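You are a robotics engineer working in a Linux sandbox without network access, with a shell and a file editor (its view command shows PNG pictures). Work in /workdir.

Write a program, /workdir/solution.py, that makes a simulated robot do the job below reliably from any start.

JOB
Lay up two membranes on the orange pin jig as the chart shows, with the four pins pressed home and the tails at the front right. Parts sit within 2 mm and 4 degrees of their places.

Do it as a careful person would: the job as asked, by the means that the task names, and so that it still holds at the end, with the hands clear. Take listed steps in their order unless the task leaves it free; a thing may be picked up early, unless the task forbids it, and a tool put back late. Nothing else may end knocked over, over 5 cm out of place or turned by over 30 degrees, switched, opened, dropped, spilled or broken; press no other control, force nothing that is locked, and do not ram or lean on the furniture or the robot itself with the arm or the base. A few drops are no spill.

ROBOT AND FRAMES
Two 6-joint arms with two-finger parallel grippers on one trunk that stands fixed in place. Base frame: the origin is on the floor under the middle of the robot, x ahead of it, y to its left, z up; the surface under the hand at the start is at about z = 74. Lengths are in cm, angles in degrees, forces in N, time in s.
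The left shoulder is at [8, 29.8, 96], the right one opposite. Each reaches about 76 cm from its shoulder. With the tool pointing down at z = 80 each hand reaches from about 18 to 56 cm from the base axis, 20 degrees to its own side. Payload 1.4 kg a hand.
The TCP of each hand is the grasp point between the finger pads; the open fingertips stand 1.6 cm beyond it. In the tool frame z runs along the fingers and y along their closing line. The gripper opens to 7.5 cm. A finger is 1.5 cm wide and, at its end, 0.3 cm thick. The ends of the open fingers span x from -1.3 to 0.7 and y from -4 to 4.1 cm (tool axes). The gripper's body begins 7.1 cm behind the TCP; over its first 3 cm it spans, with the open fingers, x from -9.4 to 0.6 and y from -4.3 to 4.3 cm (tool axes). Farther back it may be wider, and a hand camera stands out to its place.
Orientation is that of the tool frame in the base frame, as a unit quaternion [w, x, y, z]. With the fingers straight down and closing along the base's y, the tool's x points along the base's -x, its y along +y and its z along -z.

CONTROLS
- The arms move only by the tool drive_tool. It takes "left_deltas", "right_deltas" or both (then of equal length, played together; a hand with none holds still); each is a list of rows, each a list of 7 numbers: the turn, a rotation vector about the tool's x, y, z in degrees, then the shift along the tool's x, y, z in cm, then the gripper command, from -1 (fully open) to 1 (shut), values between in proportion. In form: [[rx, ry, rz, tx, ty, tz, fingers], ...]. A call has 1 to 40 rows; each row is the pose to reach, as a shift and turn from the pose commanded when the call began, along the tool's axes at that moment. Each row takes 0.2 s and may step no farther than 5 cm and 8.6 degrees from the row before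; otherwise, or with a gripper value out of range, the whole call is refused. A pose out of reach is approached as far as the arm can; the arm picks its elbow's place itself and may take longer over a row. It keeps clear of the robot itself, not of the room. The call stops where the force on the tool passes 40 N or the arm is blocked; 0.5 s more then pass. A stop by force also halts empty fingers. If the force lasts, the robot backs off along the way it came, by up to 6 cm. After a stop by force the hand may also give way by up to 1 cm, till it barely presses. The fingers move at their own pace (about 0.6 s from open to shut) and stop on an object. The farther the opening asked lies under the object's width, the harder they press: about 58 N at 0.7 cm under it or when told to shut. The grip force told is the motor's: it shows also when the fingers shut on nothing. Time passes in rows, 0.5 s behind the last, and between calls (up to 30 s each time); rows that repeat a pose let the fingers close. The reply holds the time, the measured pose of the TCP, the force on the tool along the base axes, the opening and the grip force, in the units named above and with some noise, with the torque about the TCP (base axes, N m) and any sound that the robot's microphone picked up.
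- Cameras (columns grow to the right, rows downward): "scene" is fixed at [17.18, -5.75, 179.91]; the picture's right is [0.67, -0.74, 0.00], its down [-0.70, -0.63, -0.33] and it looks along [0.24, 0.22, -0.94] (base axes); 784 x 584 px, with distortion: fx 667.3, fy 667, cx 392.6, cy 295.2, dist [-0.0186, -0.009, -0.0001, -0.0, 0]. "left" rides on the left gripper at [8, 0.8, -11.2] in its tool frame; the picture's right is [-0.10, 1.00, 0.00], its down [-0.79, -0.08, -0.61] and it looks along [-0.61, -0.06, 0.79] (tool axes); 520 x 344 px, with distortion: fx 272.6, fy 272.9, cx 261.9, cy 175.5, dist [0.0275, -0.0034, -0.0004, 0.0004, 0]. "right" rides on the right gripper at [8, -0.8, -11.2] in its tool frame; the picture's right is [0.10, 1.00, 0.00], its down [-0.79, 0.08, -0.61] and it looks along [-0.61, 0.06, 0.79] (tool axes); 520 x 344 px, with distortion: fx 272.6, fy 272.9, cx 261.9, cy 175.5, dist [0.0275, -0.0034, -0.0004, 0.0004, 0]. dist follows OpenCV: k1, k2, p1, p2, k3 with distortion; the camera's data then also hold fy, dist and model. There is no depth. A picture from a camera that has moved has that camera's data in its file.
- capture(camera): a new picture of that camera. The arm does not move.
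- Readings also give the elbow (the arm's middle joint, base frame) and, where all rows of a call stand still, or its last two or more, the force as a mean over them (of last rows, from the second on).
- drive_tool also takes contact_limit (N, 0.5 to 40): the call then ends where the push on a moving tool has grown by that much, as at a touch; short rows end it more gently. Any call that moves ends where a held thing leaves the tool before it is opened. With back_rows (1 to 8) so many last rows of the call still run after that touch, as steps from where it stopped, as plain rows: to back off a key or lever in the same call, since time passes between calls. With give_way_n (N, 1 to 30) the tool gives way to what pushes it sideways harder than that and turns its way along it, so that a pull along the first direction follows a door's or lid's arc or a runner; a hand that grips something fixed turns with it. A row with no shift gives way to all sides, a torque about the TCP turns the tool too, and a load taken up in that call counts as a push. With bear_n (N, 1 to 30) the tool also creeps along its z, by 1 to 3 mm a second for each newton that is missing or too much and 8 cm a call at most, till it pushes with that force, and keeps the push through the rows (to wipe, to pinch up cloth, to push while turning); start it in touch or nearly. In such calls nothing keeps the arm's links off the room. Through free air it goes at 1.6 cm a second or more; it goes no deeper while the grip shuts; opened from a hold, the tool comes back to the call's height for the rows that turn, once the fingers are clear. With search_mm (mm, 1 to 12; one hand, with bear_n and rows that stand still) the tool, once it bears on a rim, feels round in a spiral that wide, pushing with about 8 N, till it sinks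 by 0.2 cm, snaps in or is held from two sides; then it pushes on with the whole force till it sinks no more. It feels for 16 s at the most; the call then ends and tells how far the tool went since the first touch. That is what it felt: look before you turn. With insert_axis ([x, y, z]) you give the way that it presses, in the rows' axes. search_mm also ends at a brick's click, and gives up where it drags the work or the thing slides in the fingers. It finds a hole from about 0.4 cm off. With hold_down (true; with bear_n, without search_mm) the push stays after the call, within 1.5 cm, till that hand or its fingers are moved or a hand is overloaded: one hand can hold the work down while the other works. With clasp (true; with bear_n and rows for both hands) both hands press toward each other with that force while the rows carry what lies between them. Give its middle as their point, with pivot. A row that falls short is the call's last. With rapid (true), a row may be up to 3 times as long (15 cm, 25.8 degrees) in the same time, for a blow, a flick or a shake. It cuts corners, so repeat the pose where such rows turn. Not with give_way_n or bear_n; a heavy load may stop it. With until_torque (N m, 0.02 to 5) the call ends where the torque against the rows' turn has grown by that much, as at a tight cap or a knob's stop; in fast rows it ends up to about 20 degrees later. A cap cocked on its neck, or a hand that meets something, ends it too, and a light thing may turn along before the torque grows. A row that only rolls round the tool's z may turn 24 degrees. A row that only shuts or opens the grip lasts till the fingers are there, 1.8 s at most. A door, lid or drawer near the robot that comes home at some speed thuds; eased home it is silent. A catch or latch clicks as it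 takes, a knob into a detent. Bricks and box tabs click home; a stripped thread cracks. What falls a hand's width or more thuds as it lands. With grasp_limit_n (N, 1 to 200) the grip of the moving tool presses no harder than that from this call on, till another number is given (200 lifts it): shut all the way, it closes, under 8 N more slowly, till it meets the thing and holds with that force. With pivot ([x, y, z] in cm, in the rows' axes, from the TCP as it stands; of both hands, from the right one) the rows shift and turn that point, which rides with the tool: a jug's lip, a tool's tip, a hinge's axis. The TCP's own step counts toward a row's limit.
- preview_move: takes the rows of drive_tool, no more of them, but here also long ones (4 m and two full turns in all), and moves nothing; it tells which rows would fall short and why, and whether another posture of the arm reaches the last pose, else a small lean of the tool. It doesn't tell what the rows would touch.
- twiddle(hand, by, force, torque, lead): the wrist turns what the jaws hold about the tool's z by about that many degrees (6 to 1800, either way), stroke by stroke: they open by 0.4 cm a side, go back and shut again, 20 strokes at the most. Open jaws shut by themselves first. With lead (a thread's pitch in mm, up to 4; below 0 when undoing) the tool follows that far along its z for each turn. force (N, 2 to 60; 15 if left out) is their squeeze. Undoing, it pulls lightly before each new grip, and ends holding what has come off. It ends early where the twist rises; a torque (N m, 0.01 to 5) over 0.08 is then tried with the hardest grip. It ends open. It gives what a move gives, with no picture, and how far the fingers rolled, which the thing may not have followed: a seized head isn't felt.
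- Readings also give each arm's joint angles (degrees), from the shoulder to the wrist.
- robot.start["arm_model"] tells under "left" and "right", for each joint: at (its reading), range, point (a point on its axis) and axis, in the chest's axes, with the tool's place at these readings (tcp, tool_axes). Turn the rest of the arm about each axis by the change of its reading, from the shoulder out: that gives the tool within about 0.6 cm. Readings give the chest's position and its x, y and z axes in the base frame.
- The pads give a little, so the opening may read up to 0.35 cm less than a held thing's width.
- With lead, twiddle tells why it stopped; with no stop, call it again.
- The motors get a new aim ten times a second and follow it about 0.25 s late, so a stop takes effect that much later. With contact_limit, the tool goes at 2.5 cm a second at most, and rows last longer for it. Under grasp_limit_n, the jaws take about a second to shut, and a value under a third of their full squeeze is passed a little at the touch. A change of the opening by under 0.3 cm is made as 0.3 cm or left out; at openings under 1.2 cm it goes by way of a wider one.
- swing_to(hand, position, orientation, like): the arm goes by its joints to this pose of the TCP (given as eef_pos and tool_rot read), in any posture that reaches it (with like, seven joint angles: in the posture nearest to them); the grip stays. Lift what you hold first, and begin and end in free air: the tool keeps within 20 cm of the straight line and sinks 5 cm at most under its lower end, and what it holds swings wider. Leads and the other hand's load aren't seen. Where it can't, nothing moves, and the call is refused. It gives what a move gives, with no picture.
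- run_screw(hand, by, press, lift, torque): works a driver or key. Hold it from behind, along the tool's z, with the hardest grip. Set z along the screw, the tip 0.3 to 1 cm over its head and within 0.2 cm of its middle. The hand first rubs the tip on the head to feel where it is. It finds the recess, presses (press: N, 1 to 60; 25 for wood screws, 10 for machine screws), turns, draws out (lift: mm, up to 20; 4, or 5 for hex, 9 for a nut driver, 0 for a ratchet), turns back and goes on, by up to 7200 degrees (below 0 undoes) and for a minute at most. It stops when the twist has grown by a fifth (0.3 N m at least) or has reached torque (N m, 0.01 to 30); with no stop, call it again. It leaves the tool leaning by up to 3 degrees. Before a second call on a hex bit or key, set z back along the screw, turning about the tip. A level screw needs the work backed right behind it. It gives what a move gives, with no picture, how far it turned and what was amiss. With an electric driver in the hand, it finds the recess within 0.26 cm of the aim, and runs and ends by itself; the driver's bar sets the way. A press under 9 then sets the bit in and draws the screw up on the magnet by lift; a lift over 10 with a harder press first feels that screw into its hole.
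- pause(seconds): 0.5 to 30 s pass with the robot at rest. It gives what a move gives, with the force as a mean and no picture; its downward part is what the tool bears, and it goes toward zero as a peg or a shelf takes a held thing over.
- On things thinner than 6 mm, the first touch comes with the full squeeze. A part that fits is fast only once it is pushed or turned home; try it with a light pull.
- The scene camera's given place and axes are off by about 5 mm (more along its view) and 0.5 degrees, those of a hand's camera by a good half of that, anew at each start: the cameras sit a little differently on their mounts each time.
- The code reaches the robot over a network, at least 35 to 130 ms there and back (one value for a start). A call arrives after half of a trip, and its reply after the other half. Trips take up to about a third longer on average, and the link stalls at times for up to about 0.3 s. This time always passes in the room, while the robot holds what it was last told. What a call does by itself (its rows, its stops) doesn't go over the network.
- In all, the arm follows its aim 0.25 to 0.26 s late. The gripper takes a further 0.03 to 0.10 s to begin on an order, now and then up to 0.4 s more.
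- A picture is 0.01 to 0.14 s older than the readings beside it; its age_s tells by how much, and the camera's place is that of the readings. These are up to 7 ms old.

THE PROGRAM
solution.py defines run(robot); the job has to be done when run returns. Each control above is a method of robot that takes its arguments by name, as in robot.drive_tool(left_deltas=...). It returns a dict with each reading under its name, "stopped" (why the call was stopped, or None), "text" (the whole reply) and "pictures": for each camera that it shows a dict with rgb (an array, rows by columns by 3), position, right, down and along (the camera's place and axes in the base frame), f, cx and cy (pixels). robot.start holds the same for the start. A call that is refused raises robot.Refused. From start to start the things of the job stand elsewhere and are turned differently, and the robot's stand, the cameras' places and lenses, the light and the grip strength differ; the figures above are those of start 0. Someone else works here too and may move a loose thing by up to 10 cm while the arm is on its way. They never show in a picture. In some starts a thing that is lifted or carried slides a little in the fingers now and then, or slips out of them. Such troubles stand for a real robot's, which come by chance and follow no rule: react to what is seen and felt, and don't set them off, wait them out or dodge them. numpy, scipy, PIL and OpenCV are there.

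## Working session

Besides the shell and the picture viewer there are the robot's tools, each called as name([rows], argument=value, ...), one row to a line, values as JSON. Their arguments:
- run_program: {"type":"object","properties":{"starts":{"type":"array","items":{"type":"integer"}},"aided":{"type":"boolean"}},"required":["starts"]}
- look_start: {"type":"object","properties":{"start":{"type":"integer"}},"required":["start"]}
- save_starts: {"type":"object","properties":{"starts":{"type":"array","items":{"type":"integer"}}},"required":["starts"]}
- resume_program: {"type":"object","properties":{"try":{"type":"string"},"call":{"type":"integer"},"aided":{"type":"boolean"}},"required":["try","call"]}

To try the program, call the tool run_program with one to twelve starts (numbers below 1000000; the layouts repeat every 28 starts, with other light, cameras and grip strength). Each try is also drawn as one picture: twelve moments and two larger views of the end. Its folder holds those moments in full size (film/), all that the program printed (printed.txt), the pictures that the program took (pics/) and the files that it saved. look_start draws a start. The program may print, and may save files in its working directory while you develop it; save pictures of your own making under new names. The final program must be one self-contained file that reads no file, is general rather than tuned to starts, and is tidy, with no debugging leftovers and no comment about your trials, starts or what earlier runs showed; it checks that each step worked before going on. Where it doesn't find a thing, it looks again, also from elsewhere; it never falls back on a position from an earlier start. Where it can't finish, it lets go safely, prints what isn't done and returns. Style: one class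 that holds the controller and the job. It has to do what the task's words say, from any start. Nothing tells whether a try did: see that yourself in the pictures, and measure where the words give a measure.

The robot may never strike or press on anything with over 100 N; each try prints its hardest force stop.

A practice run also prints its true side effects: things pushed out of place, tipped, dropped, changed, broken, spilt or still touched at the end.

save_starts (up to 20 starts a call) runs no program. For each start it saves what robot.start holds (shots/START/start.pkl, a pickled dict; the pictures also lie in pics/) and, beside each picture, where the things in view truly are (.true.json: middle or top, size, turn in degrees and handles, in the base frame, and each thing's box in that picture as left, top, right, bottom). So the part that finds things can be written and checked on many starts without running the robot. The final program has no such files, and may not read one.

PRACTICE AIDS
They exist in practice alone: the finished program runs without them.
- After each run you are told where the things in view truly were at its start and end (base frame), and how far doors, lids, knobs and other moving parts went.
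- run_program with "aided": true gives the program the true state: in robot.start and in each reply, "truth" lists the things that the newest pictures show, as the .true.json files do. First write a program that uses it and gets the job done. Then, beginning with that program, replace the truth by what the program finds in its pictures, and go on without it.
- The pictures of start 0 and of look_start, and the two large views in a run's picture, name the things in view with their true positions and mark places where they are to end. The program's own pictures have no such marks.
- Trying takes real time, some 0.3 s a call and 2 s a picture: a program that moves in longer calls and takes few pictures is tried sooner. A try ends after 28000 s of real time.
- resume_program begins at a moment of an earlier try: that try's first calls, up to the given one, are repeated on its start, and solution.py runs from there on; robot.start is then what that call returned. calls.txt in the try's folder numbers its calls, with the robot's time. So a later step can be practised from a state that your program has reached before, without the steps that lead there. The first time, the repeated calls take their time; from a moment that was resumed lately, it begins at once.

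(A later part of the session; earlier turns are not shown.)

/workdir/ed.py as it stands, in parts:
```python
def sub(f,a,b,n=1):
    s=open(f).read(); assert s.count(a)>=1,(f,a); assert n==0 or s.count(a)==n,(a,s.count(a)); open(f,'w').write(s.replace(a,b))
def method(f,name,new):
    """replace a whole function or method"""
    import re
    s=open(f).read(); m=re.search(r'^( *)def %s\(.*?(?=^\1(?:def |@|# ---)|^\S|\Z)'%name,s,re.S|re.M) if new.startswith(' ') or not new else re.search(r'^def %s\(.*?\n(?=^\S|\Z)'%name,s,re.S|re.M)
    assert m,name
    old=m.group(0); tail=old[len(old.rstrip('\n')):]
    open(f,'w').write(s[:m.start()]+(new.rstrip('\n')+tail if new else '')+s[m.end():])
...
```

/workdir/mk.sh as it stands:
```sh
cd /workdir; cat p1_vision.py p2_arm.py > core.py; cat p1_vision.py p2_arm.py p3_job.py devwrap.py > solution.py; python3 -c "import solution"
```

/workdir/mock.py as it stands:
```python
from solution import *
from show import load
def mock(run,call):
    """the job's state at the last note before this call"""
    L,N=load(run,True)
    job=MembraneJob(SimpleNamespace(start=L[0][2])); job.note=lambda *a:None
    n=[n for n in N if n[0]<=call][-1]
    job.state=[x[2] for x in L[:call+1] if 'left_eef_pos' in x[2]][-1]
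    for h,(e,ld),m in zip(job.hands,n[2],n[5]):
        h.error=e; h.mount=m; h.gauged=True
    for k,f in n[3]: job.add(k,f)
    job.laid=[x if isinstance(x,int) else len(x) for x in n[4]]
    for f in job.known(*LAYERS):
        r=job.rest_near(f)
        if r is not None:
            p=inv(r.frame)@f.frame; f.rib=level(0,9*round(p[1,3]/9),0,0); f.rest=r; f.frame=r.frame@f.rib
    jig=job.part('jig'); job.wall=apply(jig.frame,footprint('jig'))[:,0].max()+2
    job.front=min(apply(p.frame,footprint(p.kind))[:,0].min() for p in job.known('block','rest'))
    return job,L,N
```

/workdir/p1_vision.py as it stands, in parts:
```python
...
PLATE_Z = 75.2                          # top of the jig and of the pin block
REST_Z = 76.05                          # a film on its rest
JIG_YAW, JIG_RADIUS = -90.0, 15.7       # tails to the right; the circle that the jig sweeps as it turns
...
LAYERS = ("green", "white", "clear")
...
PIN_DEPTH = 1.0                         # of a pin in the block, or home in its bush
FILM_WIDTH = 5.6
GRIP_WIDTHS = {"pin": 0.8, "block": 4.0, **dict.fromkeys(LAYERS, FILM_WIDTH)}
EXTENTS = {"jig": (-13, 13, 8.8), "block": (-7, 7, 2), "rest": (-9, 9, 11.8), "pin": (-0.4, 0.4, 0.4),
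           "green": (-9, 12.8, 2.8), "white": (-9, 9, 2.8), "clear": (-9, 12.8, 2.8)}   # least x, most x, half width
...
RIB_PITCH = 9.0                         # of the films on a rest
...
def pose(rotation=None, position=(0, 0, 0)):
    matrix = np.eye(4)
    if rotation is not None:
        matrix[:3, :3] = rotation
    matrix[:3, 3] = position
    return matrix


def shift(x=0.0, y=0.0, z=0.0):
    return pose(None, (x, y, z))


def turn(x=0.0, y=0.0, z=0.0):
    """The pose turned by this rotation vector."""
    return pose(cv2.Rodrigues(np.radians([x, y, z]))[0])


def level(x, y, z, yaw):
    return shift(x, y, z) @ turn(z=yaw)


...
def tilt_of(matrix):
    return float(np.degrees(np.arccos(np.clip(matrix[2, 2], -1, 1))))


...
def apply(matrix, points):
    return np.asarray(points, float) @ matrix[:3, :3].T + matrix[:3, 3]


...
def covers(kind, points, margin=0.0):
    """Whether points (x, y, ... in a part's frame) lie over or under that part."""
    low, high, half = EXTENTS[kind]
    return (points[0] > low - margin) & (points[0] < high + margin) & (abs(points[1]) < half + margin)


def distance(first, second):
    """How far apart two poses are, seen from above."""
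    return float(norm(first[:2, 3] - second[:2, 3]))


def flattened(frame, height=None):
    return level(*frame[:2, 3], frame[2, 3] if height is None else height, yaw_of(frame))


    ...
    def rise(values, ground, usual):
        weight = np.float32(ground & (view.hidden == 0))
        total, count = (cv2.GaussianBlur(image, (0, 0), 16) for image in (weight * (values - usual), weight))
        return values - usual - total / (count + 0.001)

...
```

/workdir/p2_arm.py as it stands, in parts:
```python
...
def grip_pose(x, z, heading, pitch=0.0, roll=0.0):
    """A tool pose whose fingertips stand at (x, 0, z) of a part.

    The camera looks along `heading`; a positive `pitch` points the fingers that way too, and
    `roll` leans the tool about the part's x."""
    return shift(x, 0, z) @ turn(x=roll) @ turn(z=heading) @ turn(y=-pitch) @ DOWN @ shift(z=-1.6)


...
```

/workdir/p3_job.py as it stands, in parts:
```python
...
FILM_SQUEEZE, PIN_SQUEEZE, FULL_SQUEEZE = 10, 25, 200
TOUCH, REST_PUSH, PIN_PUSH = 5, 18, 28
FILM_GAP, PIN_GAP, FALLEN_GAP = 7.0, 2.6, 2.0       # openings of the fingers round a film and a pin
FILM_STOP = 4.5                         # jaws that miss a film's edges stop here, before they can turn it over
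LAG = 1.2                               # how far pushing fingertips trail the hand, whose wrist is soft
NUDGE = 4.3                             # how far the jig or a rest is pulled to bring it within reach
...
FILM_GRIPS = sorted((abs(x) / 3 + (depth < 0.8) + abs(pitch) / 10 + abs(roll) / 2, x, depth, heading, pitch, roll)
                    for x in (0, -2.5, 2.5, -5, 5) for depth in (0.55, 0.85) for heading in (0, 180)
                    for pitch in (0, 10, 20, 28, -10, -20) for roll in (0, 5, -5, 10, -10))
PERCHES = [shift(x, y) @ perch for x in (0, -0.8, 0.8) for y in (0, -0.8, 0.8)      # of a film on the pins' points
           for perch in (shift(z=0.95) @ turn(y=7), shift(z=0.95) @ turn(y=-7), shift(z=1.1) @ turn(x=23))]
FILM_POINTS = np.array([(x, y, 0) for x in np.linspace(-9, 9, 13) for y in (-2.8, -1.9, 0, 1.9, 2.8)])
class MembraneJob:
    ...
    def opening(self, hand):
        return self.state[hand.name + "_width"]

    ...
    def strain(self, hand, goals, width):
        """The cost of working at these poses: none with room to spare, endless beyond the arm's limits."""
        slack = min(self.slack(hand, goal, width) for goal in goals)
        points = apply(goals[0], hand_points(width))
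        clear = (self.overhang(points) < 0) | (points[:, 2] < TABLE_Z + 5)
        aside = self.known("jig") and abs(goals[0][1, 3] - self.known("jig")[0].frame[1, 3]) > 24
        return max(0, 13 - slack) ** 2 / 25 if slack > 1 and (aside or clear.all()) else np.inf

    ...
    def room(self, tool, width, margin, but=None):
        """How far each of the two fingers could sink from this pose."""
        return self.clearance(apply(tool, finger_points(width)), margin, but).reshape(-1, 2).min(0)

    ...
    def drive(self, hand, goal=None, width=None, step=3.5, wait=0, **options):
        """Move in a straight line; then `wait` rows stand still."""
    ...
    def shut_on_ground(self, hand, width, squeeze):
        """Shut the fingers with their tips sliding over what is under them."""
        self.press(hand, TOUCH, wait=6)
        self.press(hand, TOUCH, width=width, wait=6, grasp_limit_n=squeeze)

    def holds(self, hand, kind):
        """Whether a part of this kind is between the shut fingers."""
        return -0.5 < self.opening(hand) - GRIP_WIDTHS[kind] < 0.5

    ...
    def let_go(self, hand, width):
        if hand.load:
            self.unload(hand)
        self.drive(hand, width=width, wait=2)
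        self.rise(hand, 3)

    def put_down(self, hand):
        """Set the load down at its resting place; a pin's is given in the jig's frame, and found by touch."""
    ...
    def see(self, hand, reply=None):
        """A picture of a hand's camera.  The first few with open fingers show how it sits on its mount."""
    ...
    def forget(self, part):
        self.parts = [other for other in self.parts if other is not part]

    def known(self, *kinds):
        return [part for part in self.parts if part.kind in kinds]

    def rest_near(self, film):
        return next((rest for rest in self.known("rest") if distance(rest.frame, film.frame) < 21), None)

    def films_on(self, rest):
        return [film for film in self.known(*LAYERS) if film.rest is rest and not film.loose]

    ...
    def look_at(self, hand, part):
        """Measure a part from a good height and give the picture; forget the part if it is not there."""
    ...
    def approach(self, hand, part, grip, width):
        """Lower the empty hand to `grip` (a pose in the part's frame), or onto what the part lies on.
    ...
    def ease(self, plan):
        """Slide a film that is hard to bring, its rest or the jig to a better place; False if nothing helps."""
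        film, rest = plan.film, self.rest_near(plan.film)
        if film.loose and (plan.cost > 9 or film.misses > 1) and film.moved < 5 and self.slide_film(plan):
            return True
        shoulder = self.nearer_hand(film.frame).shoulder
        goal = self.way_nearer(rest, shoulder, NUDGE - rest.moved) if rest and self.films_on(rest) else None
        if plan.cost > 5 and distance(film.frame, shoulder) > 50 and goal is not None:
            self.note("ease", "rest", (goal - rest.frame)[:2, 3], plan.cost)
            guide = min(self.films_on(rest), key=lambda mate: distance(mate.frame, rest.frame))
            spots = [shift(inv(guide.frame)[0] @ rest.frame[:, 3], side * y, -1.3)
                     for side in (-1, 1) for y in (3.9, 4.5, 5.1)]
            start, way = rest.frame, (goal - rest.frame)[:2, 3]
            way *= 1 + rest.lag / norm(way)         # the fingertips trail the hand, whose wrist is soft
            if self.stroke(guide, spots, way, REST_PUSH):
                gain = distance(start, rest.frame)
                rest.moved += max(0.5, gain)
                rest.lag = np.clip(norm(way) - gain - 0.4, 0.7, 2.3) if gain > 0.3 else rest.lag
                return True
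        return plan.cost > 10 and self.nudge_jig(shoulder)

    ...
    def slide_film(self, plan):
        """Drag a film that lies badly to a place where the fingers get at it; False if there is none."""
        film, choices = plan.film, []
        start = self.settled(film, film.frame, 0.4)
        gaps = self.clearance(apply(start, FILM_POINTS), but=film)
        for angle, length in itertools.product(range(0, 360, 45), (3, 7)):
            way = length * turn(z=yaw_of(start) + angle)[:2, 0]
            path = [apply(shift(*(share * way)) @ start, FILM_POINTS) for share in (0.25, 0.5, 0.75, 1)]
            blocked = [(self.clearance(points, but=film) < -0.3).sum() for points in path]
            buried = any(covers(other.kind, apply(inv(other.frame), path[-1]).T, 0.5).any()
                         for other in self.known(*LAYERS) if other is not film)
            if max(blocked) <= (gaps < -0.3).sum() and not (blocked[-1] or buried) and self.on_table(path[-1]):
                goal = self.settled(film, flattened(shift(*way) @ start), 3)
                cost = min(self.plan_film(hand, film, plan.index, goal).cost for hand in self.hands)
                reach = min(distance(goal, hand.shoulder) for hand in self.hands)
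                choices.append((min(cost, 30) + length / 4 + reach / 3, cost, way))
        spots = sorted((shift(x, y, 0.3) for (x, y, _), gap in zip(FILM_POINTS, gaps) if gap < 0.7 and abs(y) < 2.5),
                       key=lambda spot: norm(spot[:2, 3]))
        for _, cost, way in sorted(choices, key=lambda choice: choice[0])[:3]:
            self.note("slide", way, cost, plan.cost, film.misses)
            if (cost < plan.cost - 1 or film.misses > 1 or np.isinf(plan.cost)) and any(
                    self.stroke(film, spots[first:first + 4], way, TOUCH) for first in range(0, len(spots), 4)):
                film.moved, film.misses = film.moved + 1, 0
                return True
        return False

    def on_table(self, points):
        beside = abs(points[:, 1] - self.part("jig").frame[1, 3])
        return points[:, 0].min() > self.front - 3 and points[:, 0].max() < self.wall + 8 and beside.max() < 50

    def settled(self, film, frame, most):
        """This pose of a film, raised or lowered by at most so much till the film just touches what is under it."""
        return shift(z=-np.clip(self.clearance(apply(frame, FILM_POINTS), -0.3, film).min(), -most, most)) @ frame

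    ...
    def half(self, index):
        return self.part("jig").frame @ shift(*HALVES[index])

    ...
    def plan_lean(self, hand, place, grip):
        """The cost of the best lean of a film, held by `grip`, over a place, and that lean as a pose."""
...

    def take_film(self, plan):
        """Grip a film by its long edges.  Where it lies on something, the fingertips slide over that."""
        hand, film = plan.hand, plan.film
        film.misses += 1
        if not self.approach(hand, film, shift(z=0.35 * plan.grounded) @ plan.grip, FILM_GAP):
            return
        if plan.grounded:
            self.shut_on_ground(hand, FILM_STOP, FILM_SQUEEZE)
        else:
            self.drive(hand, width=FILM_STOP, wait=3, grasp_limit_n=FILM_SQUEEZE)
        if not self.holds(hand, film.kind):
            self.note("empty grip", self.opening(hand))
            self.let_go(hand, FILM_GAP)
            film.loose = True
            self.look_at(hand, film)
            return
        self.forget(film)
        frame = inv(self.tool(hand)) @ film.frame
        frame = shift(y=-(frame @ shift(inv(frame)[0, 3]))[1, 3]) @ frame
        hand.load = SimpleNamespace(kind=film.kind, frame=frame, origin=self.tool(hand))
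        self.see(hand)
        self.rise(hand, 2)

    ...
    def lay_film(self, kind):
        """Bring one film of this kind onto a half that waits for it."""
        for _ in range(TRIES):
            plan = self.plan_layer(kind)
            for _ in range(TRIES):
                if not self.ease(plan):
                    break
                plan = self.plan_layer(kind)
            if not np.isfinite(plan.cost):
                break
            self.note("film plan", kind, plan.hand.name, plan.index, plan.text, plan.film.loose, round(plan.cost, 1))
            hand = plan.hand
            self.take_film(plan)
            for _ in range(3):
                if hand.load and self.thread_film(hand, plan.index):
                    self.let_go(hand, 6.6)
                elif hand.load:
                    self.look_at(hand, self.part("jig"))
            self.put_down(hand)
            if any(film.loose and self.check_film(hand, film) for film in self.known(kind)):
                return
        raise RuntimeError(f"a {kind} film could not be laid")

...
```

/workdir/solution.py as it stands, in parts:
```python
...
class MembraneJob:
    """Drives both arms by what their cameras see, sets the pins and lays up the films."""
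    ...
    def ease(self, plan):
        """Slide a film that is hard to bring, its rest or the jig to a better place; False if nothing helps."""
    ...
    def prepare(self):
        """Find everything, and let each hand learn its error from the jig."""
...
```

View /workdir/pics/a.png

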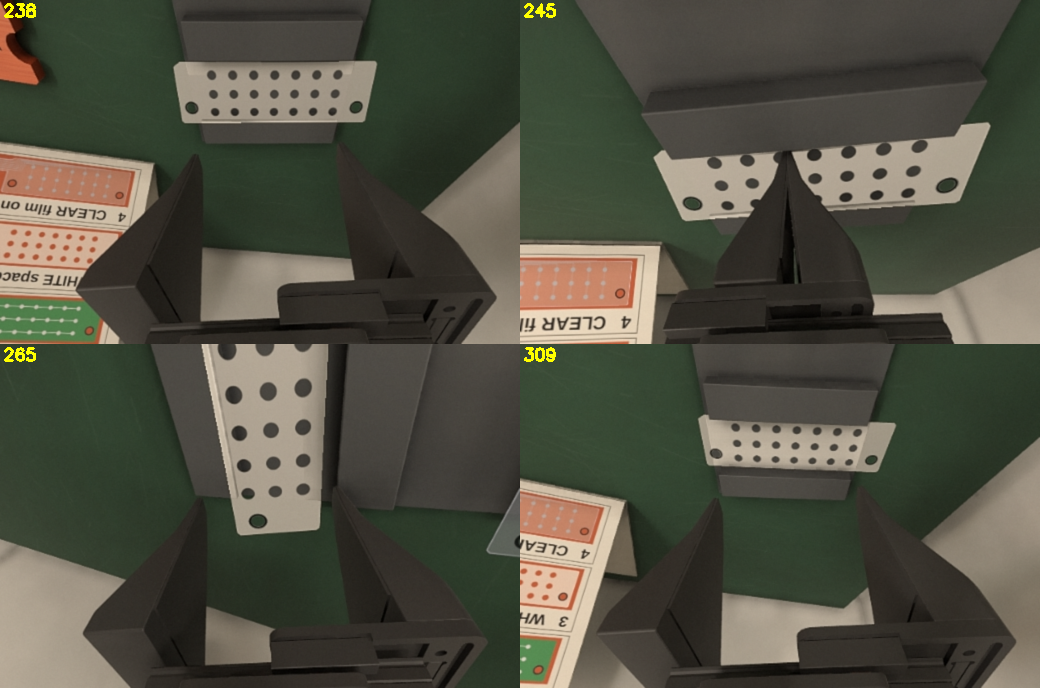

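```bash
cd /workdir && cp -r old7 old8 2>/dev/null; cp p1_vision.py p2_arm.py p3_job.py old8/; python3 - <<'E'
from ed import *
sub(V,'''FILM_WIDTH = 5.6
GRIP_WIDTHS = {"pin": 0.8, "block": 4.0, **dict.fromkeys(LAYERS, FILM_WIDTH)}''','''FILM_WIDTH, TAIL_WIDTH, TAIL_Y = 5.6, 1.8, -1.5
GRIP_WIDTHS = {"pin": [0.8], "block": [4.0], **dict.fromkeys(LAYERS, [FILM_WIDTH, TAIL_WIDTH])}''')
sub(J,'''        return -0.5 < self.opening(hand) - GRIP_WIDTHS[kind] < 0.5''','''        return any(abs(self.opening(hand) - width) < 0.5 for width in GRIP_WIDTHS[kind])''')
sub(J,'''FILM_STOP = 4.5                         # jaws that miss a film's edges stop here, before they can turn it over
''','''FILM_PLAY, FILM_STOP = 1.4, 1.1         # jaws open so much wider than a film; if they miss it they stop so far in
''')
sub(J,'''FILM_GAP, PIN_GAP, FALLEN_GAP = 7.0, 2.6, 2.0       # openings of the fingers round a film and a pin''','''FILM_GAP, PIN_GAP, FALLEN_GAP = 7.0, 2.6, 2.0       # openings of the fingers round a film and a pin''')
sub(J,'''PERCHES = [''','''END_GRIPS = sorted((2 * (x > 9) + 2 * ((x > 0) != (heading > 0)) + abs(pitch) / 20 + abs(roll) / 10 + (abs(x) < 8),
                    x, 0.7, heading, pitch, roll) for x in (-8.3, -7.7, 7.7, 8.3, 11) for heading in (0, 180)
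                   for pitch in (0, 15, 28, -15) for roll in (0, 7, -7, 15, -15))
PERCHES = [''')
method(J,'plan_film','''    def plan_grip(self, hand, film, frame, grips, onward):
        """The easiest of these grips on a film at this pose; `onward` gives the cost of what follows a grip."""
        best = SimpleNamespace(cost=np.inf, film=film)
        for cost, x, depth, heading, pitch, roll in grips:
            if cost >= best.cost:
                break
            y, width = (TAIL_Y, TAIL_WIDTH) if x > 9 else (0, FILM_WIDTH)
            tool, gap = frame @ shift(y=y) @ grip_pose(x, 0, heading, pitch, roll), width + FILM_PLAY
            cost += self.strain(hand, [shift(z=height) @ tool for height in (-depth, 1.5)], gap)
            if cost >= best.cost or x > EXTENTS[film.kind][1]:
                continue
            rooms = np.minimum(self.room(tool, width, 0.1, film), self.room(tool, gap, 0.1, film) + 0.25)
            grounded, sink = rooms.min() < depth + 0.1, min(depth, *rooms)
            grip = shift(y=y) @ grip_pose(x, -sink, heading, pitch, roll)
            bites = -apply(grip, [(0, side * width / 2, 1.6) for side in (-1, 1)])[:, 2]
            if bites.min() < (-0.2 if grounded else 0.25):
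                continue
            hovering = np.minimum(0.3 - bites, rooms - sink - 0.15).max()   # neither under the edge nor on the ground
            cost += grounded + (bites.min() < 0.25) + 20 * np.clip(hovering, 0, 0.3)
            cost += 3 * (self.room(tool, gap, 0.8, film).min() < sink - 0.6)
            cost += onward(grip) if cost < best.cost else 0
            if cost < best.cost:
                best = SimpleNamespace(cost=cost, film=film, hand=hand, grip=grip, grounded=grounded, y=y, width=width)
                best.text = (x, round(float(sink), 2), heading, pitch, roll, bool(grounded))  # dev
        return best

    def plan_film(self, hand, film, index, frame):
        """The easiest grip with which a hand can take a film from this pose to a half of the jig."""
        far = max(distance(place, hand.shoulder) for place in (frame, self.half(index))) > 70
        plan = self.plan_grip(hand, film, frame, [] if far or self.is_covered(film, frame) else FILM_GRIPS,
                              lambda grip: self.plan_lean(hand, self.half(index), grip)[0])
        plan.index = index
        return plan

    def is_covered(self, film, frame):
        """Whether another film hangs over a film at this pose."""
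        views = [apply(inv(other.frame) @ frame, FILM_POINTS).T for other in self.known(*LAYERS) if other is not film]
        return any((covers("white", points, -0.2) & (points[2] < -0.7)).sum() > 3 for points in views)
''')
method(J,'take_film','''    def take_film(self, plan):
        """Grip a film by its long edges.  Where it lies on something, the fingertips slide over that."""
        hand, film = plan.hand, plan.film
        film.misses += 1
        if not self.approach(hand, film, shift(z=0.35 * plan.grounded) @ plan.grip, plan.width + FILM_PLAY):
            return
        if plan.grounded:
            self.shut_on_ground(hand, plan.width - FILM_STOP, FILM_SQUEEZE)
        else:
            self.drive(hand, width=plan.width - FILM_STOP, wait=3, grasp_limit_n=FILM_SQUEEZE)
        if not self.holds(hand, film.kind):
            self.note("empty grip", self.opening(hand))
            self.let_go(hand, plan.width + FILM_PLAY)
            film.loose = True
            self.look_at(hand, film)
            return
        self.forget(film)
        frame = inv(self.tool(hand)) @ film.frame
        frame = shift(y=-(frame @ shift(inv(frame)[0, 3], plan.y))[1, 3]) @ frame
        hand.load = SimpleNamespace(kind=film.kind, frame=frame, origin=self.tool(hand))
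        self.see(hand)
''')
sub(J,'''            self.take_film(plan)
            for _ in range(3):''','''            self.take_film(plan)
            if hand.load:
                self.rise(hand, 2)
            for _ in range(3):''')
sub(J,'''        if film.loose and (plan.cost > 9 or film.misses > 1) and film.moved < 5 and self.slide_film(plan):
            return True
''','''        if film.loose and (plan.cost > 9 or film.misses > 1) and film.moved < 5:
            sunk = rest and film.frame[2, 3] < REST_Z - 0.4 and covers("rest", (inv(rest.frame) @ film.frame)[:, 3], -3)
            if self.lift_out(film, rest) if sunk else self.slide_film(plan):
                return True
''')
sub(J,'''    def on_table(self, points):''','''    def lift_out(self, film, rest):
        """Take a film that has fallen between the ribs of a rest by an end, and lay it on a free rib.

        From under a neighbour it comes out edge first.  False if the fingers can't get at it."""
        start = self.settled(film, film.frame, 0.4)
        ribs = [rest.frame @ level(0, y, 0, 180 * (start[:2, 0] @ rest.frame[:2, 0] < 0))
                for y in (-RIB_PITCH, 0, RIB_PITCH)]
        rib = min(ribs, key=lambda rib: distance(rib, start) + 9 * any(
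            distance(rib, other.frame) < 4 for other in self.known(*LAYERS) if other is not film))
        side, path = np.sign((inv(start) @ rib)[1, 3]), [shift(z=2.5) @ start]
        if self.is_covered(film, start):
            tipped = flattened(start, REST_Z - 0.35) @ turn(x=18 * side)
            path = [tipped, tipped @ shift(y=3 * side)]
        plans = [self.plan_grip(hand, film, start, END_GRIPS, lambda grip, hand=hand: self.strain(
            hand, [frame @ grip for frame in path + [rib]], FILM_GAP)) for hand in self.hands]
        plan = min(plans, key=lambda plan: plan.cost)
        self.note("lift out", film.kind, len(path), "%.1f" % plan.cost, getattr(plan, "text", ""), (inv(rest.frame) @ start)[:3, 3])
        if np.isinf(plan.cost):
            return False
        hand, film.moved = plan.hand, film.moved + 1
        self.take_film(plan)
        load = hand.load
        for frame in path:
            if hand.load:
                self.drive(hand, frame @ inv(start) @ film.frame @ inv(load.frame), step=0.7, wait=1)
        if load:
            load.origin = rib @ inv(load.frame)
            self.put_down(hand)
            self.look_at(hand, self.known(film.kind)[-1])
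        return True

    def on_table(self, points):''')
E
sh mk.sh; cat > t57.py <<'E'
from mock import *
import sys
job,L,N=mock(sys.argv[1],int(sys.argv[2])); job.note=lambda *a:print(*a); job.pins=[0,1,2,3]
n=[n for n in N if n[0]<=int(sys.argv[2])][-1]
film=job.known(sys.argv[3])[-1]; film.frame=[f for k,f in n[3] if k==sys.argv[3]][-1]; film.loose=True; film.rest=None
print(film.frame[:3,3],tilt_of(film.frame))
job.take_film=lambda plan:print('take',plan.hand.name)
print(job.is_covered(film,film.frame),job.lift_out(film,job.rest_near(film)))
E
python3 t57.py 45_6 163 green; python3 t57.py 45_19 238 white; cat ed.py | head -30
```

```text
[ 45.23 -13.31  74.5 ] 0.7009530614059518
lift out green 2 7.0 (11, 0.7, 0, 0, 0, False) [-0.94  4.9  -0.77]
take right
True True
[53.57 44.36 75.23] 14.154416984474768
lift out white 1 9.5 (-8.3, 0.21, 0, 0, 7, True) [-0.88  4.66 -0.76]
take left
False True
def sub(f,a,b,n=1):
    s=open(f).read(); assert s.count(a)>=1,(f,a); assert n==0 or s.count(a)==n,(a,s.count(a)); open(f,'w').write(s.replace(a,b))
def method(f,name,new):
    """replace a whole function or method"""
    import re
    s=open(f).read(); m=re.search(r'^( *)def %s\(.*?(?=^\1(?:def |@|# ---)|^\S|\Z)'%name,s,re.S|re.M) if new.startswith(' ') or not new else re.search(r'^def %s\(.*?\n(?=^\S|\Z)'%name,s,re.S|re.M)
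    assert m,name
    old=m.group(0); tail=old[len(old.rstrip('\n')):]
    open(f,'w').write(s[:m.start()]+(new.rstrip('\n')+tail if new else '')+s[m.end():])
V,A,J='p1_vision.py','p2_arm.py','p3_job.py'
```

```bash
cd /workdir && python3 - <<'E'
from ed import *
method(J,'is_covered','''    def cover(self, film, frame):
        """The other film, if any, that hangs over a film at this pose."""
        for other in self.known(*LAYERS):
            points = apply(inv(other.frame) @ frame, FILM_POINTS).T
            if other is not film and (covers("white", points, -0.2) & (points[2] < -0.7)).sum() > 3:
                return other
        return None
''')
sub(J,'self.is_covered(film, frame) else FILM_GRIPS','self.cover(film, frame) else FILM_GRIPS')
method(J,'lift_out','''    def lift_out(self, film, rest):
        """Take a film that has fallen between the ribs of a rest by an end, and lay it on a free rib.

        From under a neighbour it comes out edge first.  False if the fingers can't get at it."""
        def plan_for(hand, rib):
            def onward(grip):
                return self.strain(hand, [frame @ grip for frame in path + [rib]], FILM_GAP)
            return self.plan_grip(hand, film, start, END_GRIPS, onward), rib

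        start = shift(z=TROUGH_Z - apply(film.frame, FILM_POINTS)[:, 2].min()) @ film.frame
        cover, path = self.cover(film, start), [shift(z=2.5) @ start]
        if cover:
            side = -np.sign((inv(start) @ cover.frame)[1, 3])
            tipped = flattened(start, TROUGH_Z + 1.2) @ turn(x=18 * side)
            path = [tipped, tipped @ shift(y=3 * side)]
        ribs = [rest.frame @ level(0, y, 0, 180 * (start[:2, 0] @ rest.frame[:2, 0] < 0))
                for y in (-RIB_PITCH, 0, RIB_PITCH)]
        plan, rib = min((plan_for(hand, rib) for hand in self.hands for rib in ribs),
                        key=lambda choice: choice[0].cost + 100 * self.is_taken(choice[1], film))
        self.note("lift out", film.kind, len(path), "%.1f" % plan.cost, getattr(plan, "text", ""), (inv(rest.frame) @ start)[:3, 3], (inv(rest.frame) @ rib)[1, 3])
        if np.isinf(plan.cost) or self.is_taken(rib, film):
            return False
        hand, film.moved = plan.hand, film.moved + 1
        self.take_film(plan)
        if hand.load:
            moved, hand.load.origin = film.frame - start, rib @ inv(hand.load.frame)
            for frame in path:
                if hand.load:
                    self.drive(hand, shift(*moved[:3, 3]) @ frame @ inv(hand.load.frame), step=0.7, wait=1)
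            self.put_down(hand)
            self.look_at(hand, self.known(film.kind)[-1])
        return True

    def is_taken(self, rib, but):
        return any(distance(rib, film.frame) < 4 for film in self.known(*LAYERS) if film is not but)
''')
sub(V,'''REST_Z = 76.05                          # a film on its rest''','''REST_Z, TROUGH_Z = 76.05, 74.5          # a film on a rib of its rest, and between two ribs''')
E
sh mk.sh; sed -i 's/job.is_covered(film,film.frame)/bool(job.cover(film,film.frame))/' t57.py; python3 t57.py 45_6 163 green; python3 t57.py 45_19 238 white; grep -n "" runs/045_start6/calls.txt | sed -n 158,166p
```

```text
[ 45.23 -13.31  74.5 ] 0.7009530614059518
lift out green 2 8.0 (11, 0.49, 0, 0, 0, True) [-0.94  4.9  -1.1 ] 8.999999999999996
take right
True True
[53.57 44.36 75.23] 14.154416984474768
lift out white 1 0.7 (-8.3, 0.7, 0, 0, -7, False) [-0.88  4.66 -0.65] 0.0
take left
False True
158:158 241.0 s drive_tool
159:159 242.4 s drive_tool
160:160 247.8 s drive_tool
161:161 248.7 s drive_tool
162:162 253.3 s drive_tool
163:163 253.4 s capture
164:164 258.5 s drive_tool
165:165 261.7 s drive_tool
166:166 262.7 s drive_tool
```

```bash
cd /workdir && python3 - <<'E'
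from ed import *
sub(J,'for x in (-8.3, -7.7, 7.7, 8.3, 11) for','for x in (-8.3, -7.7, 7.7, 8.3, 11, 12) for')
E
cat > stress_t.py <<'E'

# ---- practice only: drop films beside their ribs, and put them back
def _trial(self):
    rng=np.random.default_rng(int(abs(self.robot.start['left_eef_pos'][0]*100))+@SEED@)
    self.prepare()
    def planned(film):
        frame=self.settled(film,film.frame,0.4*film.loose)
        return min((self.plan_film(h,film,i,frame) for h in self.hands for i in (0,1)),key=lambda p:p.cost)
    films=self.known(*LAYERS); rng.shuffle(films); done=0
    for film in films:
        plan=planned(film)
        if plan.cost>6 or done>=@N@ or not any(film is p for p in self.parts): continue
        done+=1; hand=plan.hand; kind=film.kind; rest=film.rest
        y=(inv(rest.frame)@film.frame)[1,3]; s=-np.sign(y) if abs(y)>4 else rng.choice((-1,1))
        self.take_film(plan)
        if not hand.load: continue
        self.rise(hand,3)
        way=rest.frame[:2,:2]@(rng.uniform(-1,1),s*rng.uniform(1.5,3.5))
        self.drive(hand,shift(*way)@self.tool(hand),wait=1)
        self.note('dropped',kind,way)
        self.let_go(hand,7.2); film=self.known(kind)[-1]
        self.look_at(hand,film)
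        for _ in range(5):
            loose=[f for f in self.known(kind) if f.loose]
            if not loose: self.note('RESULT lost'); break
            film=loose[-1]; plan=planned(film)
            self.note('state',kind,(inv(rest.frame)@film.frame)[:3,3],'%.0f'%tilt_of(film.frame),'%.1f'%plan.cost,getattr(plan,'text',''))
            if plan.cost<=9 or not self.ease(plan): break
        self.note('RESULT','%.1f'%plan.cost)
MembraneJob.run=_trial
E
cat > mkt.sh <<'E'
cd /workdir; sh mk.sh; sed "s/@SEED@/$1/; s/@N@/$2/" stress_t.py >> solution.py; python3 -c "import solution"
E
sh mkt.sh 1 4
```

```text
(no output)
```

run_program(starts=[6,19,3], aided=true)

```text
start 6: the program ran to its end; ended at 326 s after 183 calls; force stops 0; side effects: none; picture: runs/046_start6/film.png
truly, at the start (base frame, cm): pin jig middle [43.5, 14.0, 74.6], turned -90.0 degrees; clear keypad film middle [33.2, 44.3, 76.0], turned -89.0 degrees; green keypad film middle [42.2, 44.5, 76.0], turned -89.0 degrees; white spacer film middle [51.1, 46.5, 76.0], turned -89.0 degrees; white spacer film middle [34.5, -20.9, 76.0], turned -64.0 degrees; clear keypad film middle [43.4, -18.7, 76.0], turned -64.0 degrees; green keypad film middle [51.5, -14.8, 76.0], turned -64.0 degrees; register pin middle [28.5, 17.7, 75.7], turned -98.0 degrees; register pin middle [28.0, 14.3, 75.7], turned -98.0 degrees; register pin middle [27.6, 10.9, 75.7], turned -98.0 degrees; register pin middle [27.1, 7.5, 75.7], turned -98.0 degrees; pin block middle [27.8, 12.6, 74.6], turned -98.0 degrees; film rest middle [42.6, -17.0, 75.0], turned -64.0 degrees; film rest middle [42.2, 46.4, 75.0], turned -89.0 degrees; lay-up chart middle [70.8, 15.6, 87.3], turned -91.0 degrees
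truly, at the end (base frame, cm): pin jig middle [41.4, 10.9, 74.6], turned -89.0 degrees; clear keypad film middle [33.0, 44.6, 76.0], turned -89.0 degrees; green keypad film middle [46.8, 45.8, 74.5], turned -88.0 degrees; white spacer film middle [51.1, 46.5, 76.0], turned -89.0 degrees; white spacer film middle [37.4, -19.5, 75.4], turned -64.0 degrees; clear keypad film middle [43.5, -18.3, 76.0], turned -65.0 degrees; green keypad film middle [51.5, -14.8, 76.0], turned -64.0 degrees; register pin middle [28.5, 17.7, 75.7], turned -98.0 degrees; register pin middle [28.0, 14.3, 75.7], turned -98.0 degrees; register pin middle [27.6, 10.9, 75.7], turned -98.0 degrees; register pin middle [27.1, 7.5, 75.7], turned -98.0 degrees; film rest middle [42.6, -17.0, 75.0], turned -64.0 degrees; film rest middle [42.2, 46.4, 75.0], turned -89.0 degrees; pin block middle [27.8, 12.6, 74.6], turned -98.0 degrees
truly, parts that move: door lever turns from 0 (shut) to 40 (open) degrees: -0 at the start, -0 to -0 on the way, -0 at the end

start 19: the program ran to its end; ended at 319 s after 198 calls; force stops 0; side effects: none; picture: runs/046_start19/film.png
truly, at the start (base frame, cm): pin jig middle [48.5, 9.0, 74.6], turned -90.0 degrees; clear keypad film middle [41.1, 38.2, 76.0], turned -80.0 degrees; green keypad film middle [49.9, 39.8, 76.0], turned -80.0 degrees; white spacer film middle [58.5, 43.3, 76.0], turned -80.0 degrees; white spacer film middle [41.1, -21.7, 76.0], turned -91.0 degrees; clear keypad film middle [50.1, -23.7, 76.0], turned -91.0 degrees; green keypad film middle [59.1, -23.8, 76.0], turned -91.0 degrees; register pin middle [32.5, 18.6, 75.7], turned -84.0 degrees; register pin middle [32.9, 15.3, 75.7], turned -84.0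 degrees; register pin middle [33.3, 11.9, 75.7], turned -84.0 degrees; register pin middle [33.6, 8.5, 75.7], turned -84.0 degrees; pin block middle [33.1, 13.6, 74.6], turned -84.0 degrees; film rest middle [49.6, 41.7, 75.0], turned -80.0 degrees; film rest middle [50.1, -21.8, 75.0], turned -91.0 degrees; lay-up chart middle [75.9, 9.2, 87.3], turned -92.0 degrees
truly, at the end (base frame, cm): pin jig middle [46.4, 5.8, 74.6], turned -89.0 degrees; clear keypad film middle [42.0, 39.1, 75.9], turned -81.0 degrees; green keypad film middle [44.5, 38.9, 75.3], turned -81.0 degrees; white spacer film middle [52.6, 42.9, 74.5], turned -81.0 degrees; white spacer film middle [45.0, -20.9, 75.4], turned -90.0 degrees; clear keypad film middle [50.1, -23.6, 76.0], turned -91.0 degrees; green keypad film middle [59.2, -23.7, 76.0], turned -90.0 degrees; register pin middle [32.5, 18.6, 75.7], turned -84.0 degrees; register pin middle [32.9, 15.3, 75.7], turned -84.0 degrees; register pin middle [33.3, 11.9, 75.7], turned -84.0 degrees; register pin middle [33.6, 8.5, 75.7], turned -84.0 degrees; pin block middle [33.1, 13.6, 74.6], turned -84.0 degrees; film rest middle [48.2, 41.3, 75.0], turned -81.0 degrees; lay-up chart middle [75.9, 9.2, 87.3], turned -92.0 degrees; film rest middle [50.3, -21.8, 75.0], turned -90.0 degrees

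start 3: the program ran to its end; ended at 311 s after 195 calls; force stops 0; side effects: none; picture: runs/046_start3/film.png
truly, at the start (base frame, cm): pin jig middle [43.5, 9.0, 74.6], turned -90.0 degrees; clear keypad film middle [29.4, 36.8, 76.0], turned -89.0 degrees; green keypad film middle [38.4, 36.9, 76.0], turned -89.0 degrees; white spacer film middle [47.4, 39.0, 76.0], turned -89.0 degrees; white spacer film middle [36.1, -18.6, 76.0], turned -103.0 degrees; clear keypad film middle [44.4, -22.5, 76.0], turned -103.0 degrees; green keypad film middle [53.2, -24.6, 76.0], turned -103.0 degrees; register pin middle [29.2, 17.0, 75.7], turned -87.0 degrees; register pin middle [29.3, 13.6, 75.7], turned -87.0 degrees; register pin middle [29.5, 10.2, 75.7], turned -87.0 degrees; register pin middle [29.7, 6.8, 75.7], turned -87.0 degrees; pin block middle [29.4, 11.9, 74.6], turned -87.0 degrees; film rest middle [38.4, 38.8, 75.0], turned -89.0 degrees; film rest middle [44.9, -20.7, 75.0], turned -103.0 degrees; lay-up chart middle [71.7, 17.2, 87.3], turned -87.0 degrees; digital scale middle [59.8, -75.0, 96.9], turned -90.0 degrees
truly, at the end (base frame, cm): pin jig middle [41.9, 15.0, 74.6], turned -93.0 degrees; clear keypad film middle [30.1, 36.9, 76.0], turned -89.0 degrees; green keypad film middle [37.9, 36.7, 76.0], turned -82.0 degrees; white spacer film middle [43.6, 38.6, 75.3], turned -89.0 degrees; white spacer film middle [36.1, -18.6, 76.0], turned -103.0 degrees; clear keypad film middle [44.4, -22.2, 76.0], turned -103.0 degrees; green keypad film middle [53.7, -24.6, 76.0], turned -103.0 degrees; register pin middle [29.7, 6.8, 75.7], turned -87.0 degrees; film rest middle [44.9, -20.7, 75.0], turned -103.0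 degrees; film rest middle [38.4, 38.8, 75.0], turned -89.0 degrees; pin block middle [29.4, 11.9, 74.6], turned -87.0 degrees; door lever middle [3.9, 77.2, 102.1], turned to -0.0 degrees (shut 0.0, open 40.0)
truly, parts that move: door lever turns from 0 (shut) to 40 (open) degrees: -0 at the start, -0 to -0 on the way, -0 at the end
```

```bash
cd /workdir; for s in 6 19 3; do echo == $s; grep -E "^[0-9]+ (dropped|state|lift|RESULT|ease|slide|slipped|empty|approached|measure failed)|#" runs/046_start$s/out.txt | cut -c1-170; done
```

```text
== 6
27 approached 2 -0.11 0.17 [-0.07  0.11 -0.15] False [2.1, 1.3, 0.3]
31 dropped green [-2.57 -0.36]
36 state green [ 0.61 -3.44 -0.57] 18 inf 
36 lift out green 1 3.0 (11, 0.46, 180, 0, 0, True) [ 0.61 -3.44 -0.35] -7.105427357601002e-15
47 approached 4 -0.07 0.07 [ 0.11  0.21 -0.18] False [1.9, 0.0, -3.1]
63 state green [-0.7  -0.01  0.13] 2 0.0 (0, 0.85, 180, 0, 0, False)
63 RESULT 0.0
69 approached 2 -0.03 0.11 [ 0.16  0.35 -0.05] False [-2.0, -0.1, 0.3]
73 dropped clear [2.14 0.88]
78 state clear [-1.11 -5.1  -0.52] 18 inf 
78 lift out clear 1 2.0 (11, 0.7, 180, 0, 0, False) [-1.11 -5.1  -0.32] -9.0
87 approached 3 0.03 0.14 [-0.    0.1  -0.14] False [-4.0, -0.5, 1.0]
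102 state clear [-0.7  -8.89  0.14] 2 0.0 (0, 0.85, 180, 0, 0, False)
102 RESULT 0.0
109 approached 2 0.06 0.19 [-0.25 -0.16 -0.4 ] False [-0.6, -0.3, 2.5]
113 dropped white [1.57 1.19]
118 state white [-0.29 -5.12 -0.14] 19 inf 
118 lift out white 2 inf  [-0.29 -5.12 -0.06] -9.0
118 ease jig [-3.04 -3.04]
126 approached 2 0.06 0.07 [ 0.46 -0.03 -0.16] False [-0.3, 0.6, 1.9]
136 approached 2 -0.10 0.08 [-0.05  0.4   0.17] False [-0.7, 0.1, 1.3]
139 state white [-0.29 -5.12 -0.14] 19 inf 
139 lift out white 2 inf  [-0.29 -5.12 -0.06] -9.0
139 RESULT inf
147 approached 2 0.09 0.11 [-0.12 -0.32 -0.41] False [0.2, -0.3, 2.2]
152 dropped clear [2.35 1.26]
157 state clear [ 0.23  4.21 -0.53] 16 inf 
157 lift out clear 2 2.0 (11, 0.7, 180, 0, 0, False) [ 0.23  4.21 -0.54] 3.552713678800501e-15
166 approached 3 -0.08 0.07 [ 0.48 -0.01  0.36] False [-6.2, -2.2, 0.9]
182 state clear [-0.52  0.73  0.08] 1 1.9 (2.5, 0.85, 180, 10, 0, False)
182 RESULT 1.9
== 19
14 approached 2 0.02 0.15 [-0.31 -0.01  0.18] False [0.4, 0.0, 1.4]
18 dropped clear [3.3  1.27]
23 state clear [-0.99 -5.46  0.01] 1 1.0 (0, 0.04, 0, 0, 0, True)
23 RESULT 1.0
34 approached 4 -0.06 0.09 [ 0.18 -0.17  0.05] False [-0.1, 0.0, -2.3]
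38 dropped clear [-2.9  1. ]
42 state clear [-0.74 -3.7  -0.74] 18 inf 
42 lift out clear 1 3.0 (12, 0.42, 180, 0, 0, True) [-0.74 -3.7  -0.72] -7.105427357601002e-15
49 measure failed right clear (np.float64(0.5352112676056338), np.int64(38))
52 state clear [-0.82 -3.71 -0.78] 18 inf 
52 lift out clear 1 3.0 (12, 0.42, 180, 0, 0, True) [-0.82 -3.71 -0.71] -7.105427357601002e-15
61 approached 3 -0.12 0.06 [ 0.11 -0.62  0.48] False [-5.1, -0.8, 1.1]
63 empty grip 0.93
68 state clear [-0.71 -4.14 -1.61] 1 inf 
68 lift out clear 2 3.0 (12, 0.53, 180, 0, 0, True) [-0.71 -4.14 -1.52] -7.105427357601002e-15
74 approached 2 -0.20 0.05 [ 0.11 -0.32 -0.09] False [0.6, 1.0, 1.8]
91 state clear [-0.27  0.09 -0.09] 1 3.1 (0, 0.85, 180, 28, 0, False)
91 RESULT 3.1
98 approached 2 0.03 0.16 [ 0.48 -0.06  0.17] False [-9.2, -0.5, 3.8]
102 dropped white [-2.24  0.56]
107 state white [-1.14  5.07 -0.65] 16 inf 
107 lift out white 2 inf  [-1.14  5.07 -0.66] -9.0
107 ease rest [-4.15 -1.11] inf
114 measure failed left green (np.float64(0.46017699115044247), np.int64(104))
117 state white [-0.74  5.25 -0.66] 16 inf 
117 lift out white 2 inf  [-0.74  5.25 -0.67] -8.999999999999993
117 ease rest [-3.67 -0.98] inf
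124 measure failed left green (np.float64(0.49107142857142855), np.int64(110))
127 state white [-0.74  5.18 -0.67] 16 inf 
127 lift out white 2 inf  [-0.74  5.18 -0.68] -9.0
127 ease rest [-3.19 -0.85] inf
134 measure failed left green (np.float64(0.4444444444444444), np.int64(100))
137 state white [-0.71  5.2  -0.66] 16 inf 
137 lift out white 2 inf  [-0.71  5.2  -0.68] -8.999999999999993
137 ease rest [-2.7  -0.72] inf
144 measure failed left green (np.float64(0.52), np.int64(117))
147 state white [-0.71  5.17 -0.66] 16 inf 
147 lift out white 2 inf  [-0.71  5.17 -0.67] -9.0
147 ease rest [-2.22 -0.6 ] inf
155 approached 3 0.35 0.02 [-0.48  0.7   0.12] True [5.2, -1.0, 11.1]
159 RESULT inf
167 approached 2 -0.02 0.05 [ 0.1   0.09 -0.35] False [0.5, 0.9, 1.8]
171 dropped white [2.59 0.74]
176 state white [-0.87 -5.27 -0.59] 17 inf 
176 lift out white 2 inf  [-0.87 -5.27 -0.64] -9.000000000000007
176 ease jig [-3.04 -3.04]
184 approached 2 -0.01 0.14 [ 0.04 -0.21 -0.01] False [-0.4, -1.1, 2.3]
194 approached 2 -0.11 0.17 [ 0.11  0.39 -0.04] False [-6.3, 0.8, 2.0]
197 state white [-0.87 -5.27 -0.59] 17 inf 
197 lift out white 2 inf  [-0.87 -5.27 -0.64] -9.000000000000007
197 RESULT inf
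== 3
   # 7 drive_tool ['left hand out of reach, approached as far as the arm can: row 1 (row 1: joint 4 at its end (1 is at the shoulder); short by 0.7 cm and 2.0 degrees)']
   # 8 drive_tool ['left hand out of reach, approached as far as the arm can: row 1 (row 1: joint 4 at its end (1 is at the shoulder); short by 0.7 cm and 2.0 degrees)']
28 approached 4 -0.14 0.11 [0.23 0.32 0.08] False [2.5, 0.5, -2.0]
32 dropped clear [2.1  0.26]
36 state clear [-1.26 -5.09 -1.92] 1 inf 
36 lift out clear 2 3.0 (11, 0.48, 180, 0, 0, True) [-1.26 -5.09 -2.02] -9.000000000000004
44 approached 3 -0.14 0.01 [-0.07 -0.3   0.13] False [-0.7, -0.5, 0.2]
61 state clear [-0.98 -8.64 -0.51] 1 0.0 (0, 0.85, 0, 0, 0, False)
61 RESULT 0.0
69 approached 3 -0.11 0.12 [-0.11 -0.3   0.06] False [-5.4, -2.2, 2.0]
73 dropped white [-2.65 -0.51]
78 state white [-0.02  5.07 -0.63] 18 inf 
78 lift out white 2 inf  [-0.02  5.07 -0.49] -9.0
78 ease jig [-1.11  4.15]
85 approached 2 -0.14 0.10 [-0.22  0.05 -0.25] False [5.3, -5.1, -0.2]
98 approached 3 -0.05 0.11 [ 0.08 -0.16 -0.25] False [0.8, -0.1, 0.3]
109 approached 2 0.05 0.06 [-0.4  -0.36  0.32] False [-0.5, 0.4, 2.1]
112 state white [-0.02  5.07 -0.63] 18 inf 
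112 lift out white 2 inf  [-0.02  5.07 -0.49] -9.0
112 RESULT inf
121 approached 2 0.12 0.14 [ 0.38 -0.08 -0.43] False [-4.0, 0.4, -0.1]
125 dropped green [-3.34  0.81]
130 state green [-0.24  5.9  -0.85] 21 inf 
130 lift out green 1 3.0 (12, 0.55, 180, 0, 0, True) [-0.24  5.9  -0.49] 8.999999999999993
137 approached 2 -0.11 0.20 [ 0.22 -0.95 -0.11] False [-0.9, 0.9, 3.0]
153 state green [-0.4   9.54 -0.08] 3 2.8 (0, 0.85, 180, 28, 0, False)
153 RESULT 2.8
159 approached 2 -0.13 0.17 [-0.59 -0.01 -0.  ] False [-0.9, 0.2, 2.0]
163 dropped clear [ 2.84 -1.32]
168 state clear [ 0.4   4.1  -0.72] 14 inf 
168 lift out clear 1 2.0 (11, 0.7, 180, 0, 0, False) [ 0.4   4.1  -0.75] 0.0
179 approached 4 -0.01 0.12 [-0.2   0.13  0.31] False [-0.1, 0.0, -1.7]
194 state clear [-0.33  0.33 -0.15] 3 2.8 (0, 0.85, 180, 28, 0, False)
194 RESULT 2.8
```

```bash
cd /workdir && python3 - <<'E'
from ed import *
method(J,'lift_out','''    def lift_out(self, film, rest):
        """Take a film that has fallen between the ribs of a rest by an end, and lay it on a free rib.

        From under a neighbour it comes out edge first, or the neighbour is moved.  False if neither can be done."""
        start = shift(z=TROUGH_Z - apply(film.frame, FILM_POINTS)[:, 2].min()) @ film.frame
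        cover, path = self.cover(film, start), [shift(z=2.5) @ start]
        if cover:
            side = -np.sign((inv(start) @ cover.frame)[1, 3])
            tipped = flattened(start, TROUGH_Z + 1.2) @ turn(x=18 * side)
            path = [tipped, tipped @ shift(y=3 * side)]
        ribs = [rest.frame @ shift(y=y) for y in (-RIB_PITCH, 0, RIB_PITCH)]
        ribs = [rib for rib in ribs
                if all(distance(rib, other.frame) > 4 for other in self.known(*LAYERS) if other is not film)]
        far = [rib for rib in ribs if distance(rib, start) > RIB_PITCH]
        film.moved += 1
        return self.lay_on_rib(film, END_GRIPS, [start] + path, ribs) or bool(
            cover and self.lay_on_rib(cover, FILM_GRIPS, [cover.frame, shift(z=2.5) @ cover.frame], far))
''')
method(J,'is_taken','''    def lay_on_rib(self, film, grips, path, ribs):
        """Bring a film from the first pose of a path, by way of the others, onto a rib; False if no hand can."""
        def plan_for(hand, rib):
            def onward(grip):
                return self.strain(hand, [frame @ grip for frame in path[1:] + [end]], FILM_GAP)

            end = rib @ turn(z=180 * (path[0][:2, 0] @ rib[:2, 0] < 0))
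            return self.plan_grip(hand, film, path[0], grips, onward), end

        choices = [plan_for(hand, rib) for hand in self.hands for rib in ribs]
        plan, end = min(choices, key=lambda choice: choice[0].cost, default=(None, None))
        self.note("lift out", film.kind, len(path), plan and "%.1f" % plan.cost, getattr(plan, "text", ""), len(ribs))
        if plan is None or np.isinf(plan.cost):
            return False
        hand = plan.hand
        self.take_film(plan)
        if hand.load:
            moved, hand.load.origin = shift(*(film.frame - path[0])[:3, 3]), end @ inv(hand.load.frame)
            for frame in path[1:]:
                if hand.load:
                    self.drive(hand, moved @ frame @ inv(hand.load.frame), step=0.7, wait=1)
            self.put_down(hand)
            self.look_at(hand, self.known(film.kind)[-1])
        return True
''')
E
cat > stress_t.py <<'E'

# ---- practice only: drop films beside their ribs, and put them back; films of earlier layers are put aside first
def _trial(self):
    rng=np.random.default_rng(int(abs(self.robot.start['left_eef_pos'][0]*100))+@SEED@)
    self.prepare()
    def planned(film):
        frame=self.settled(film,film.frame,0.4*film.loose)
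        return min((self.plan_film(h,film,i,frame) for h in self.hands for i in (0,1)),key=lambda p:p.cost)
    for rest in self.known('rest'):
        films={f.kind:f for f in self.films_on(rest)}
        if len(films)<3: continue
        plan=planned(films['green'])
        if plan.cost>8: continue
        hand=plan.hand; self.take_film(plan)
        if hand.load:
            self.rise(hand,2); hand.load.origin=shift(z=0.3)@self.half(plan.index)@inv(hand.load.frame); self.put_down(hand)
        film=films['white']; plan=planned(film); kind='white'
        if plan.cost>8: continue
        hand=plan.hand
        y,yc=((inv(rest.frame)@f.frame)[1,3] for f in (film,films['clear'])); s=np.sign(yc-y)
        self.take_film(plan)
        if not hand.load: continue
        self.rise(hand,3)
        way=rest.frame[:2,:2]@(rng.uniform(-1,1),s*rng.uniform(1.5,3.5))
        self.drive(hand,shift(*way)@self.tool(hand),wait=1)
        self.note('dropped',kind,way,y,yc)
        self.let_go(hand,7.2); film=self.known(kind)[-1]
        self.look_at(hand,film)
        for _ in range(6):
            loose=[f for f in self.known(kind) if f.loose and distance(f.frame,rest.frame)<20]
            if not loose: self.note('RESULT lost'); break
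            film=loose[-1]; plan=planned(film)
            self.note('state',kind,(inv(rest.frame)@film.frame)[:3,3],'%.0f'%tilt_of(film.frame),'%.1f'%plan.cost,getattr(plan,'text',''))
            if plan.cost<=9 or not self.ease(plan): break
        self.note('RESULT','%.1f'%plan.cost)
MembraneJob.run=_trial
E
sh mkt.sh 1 4
```

```text
(no output)
```

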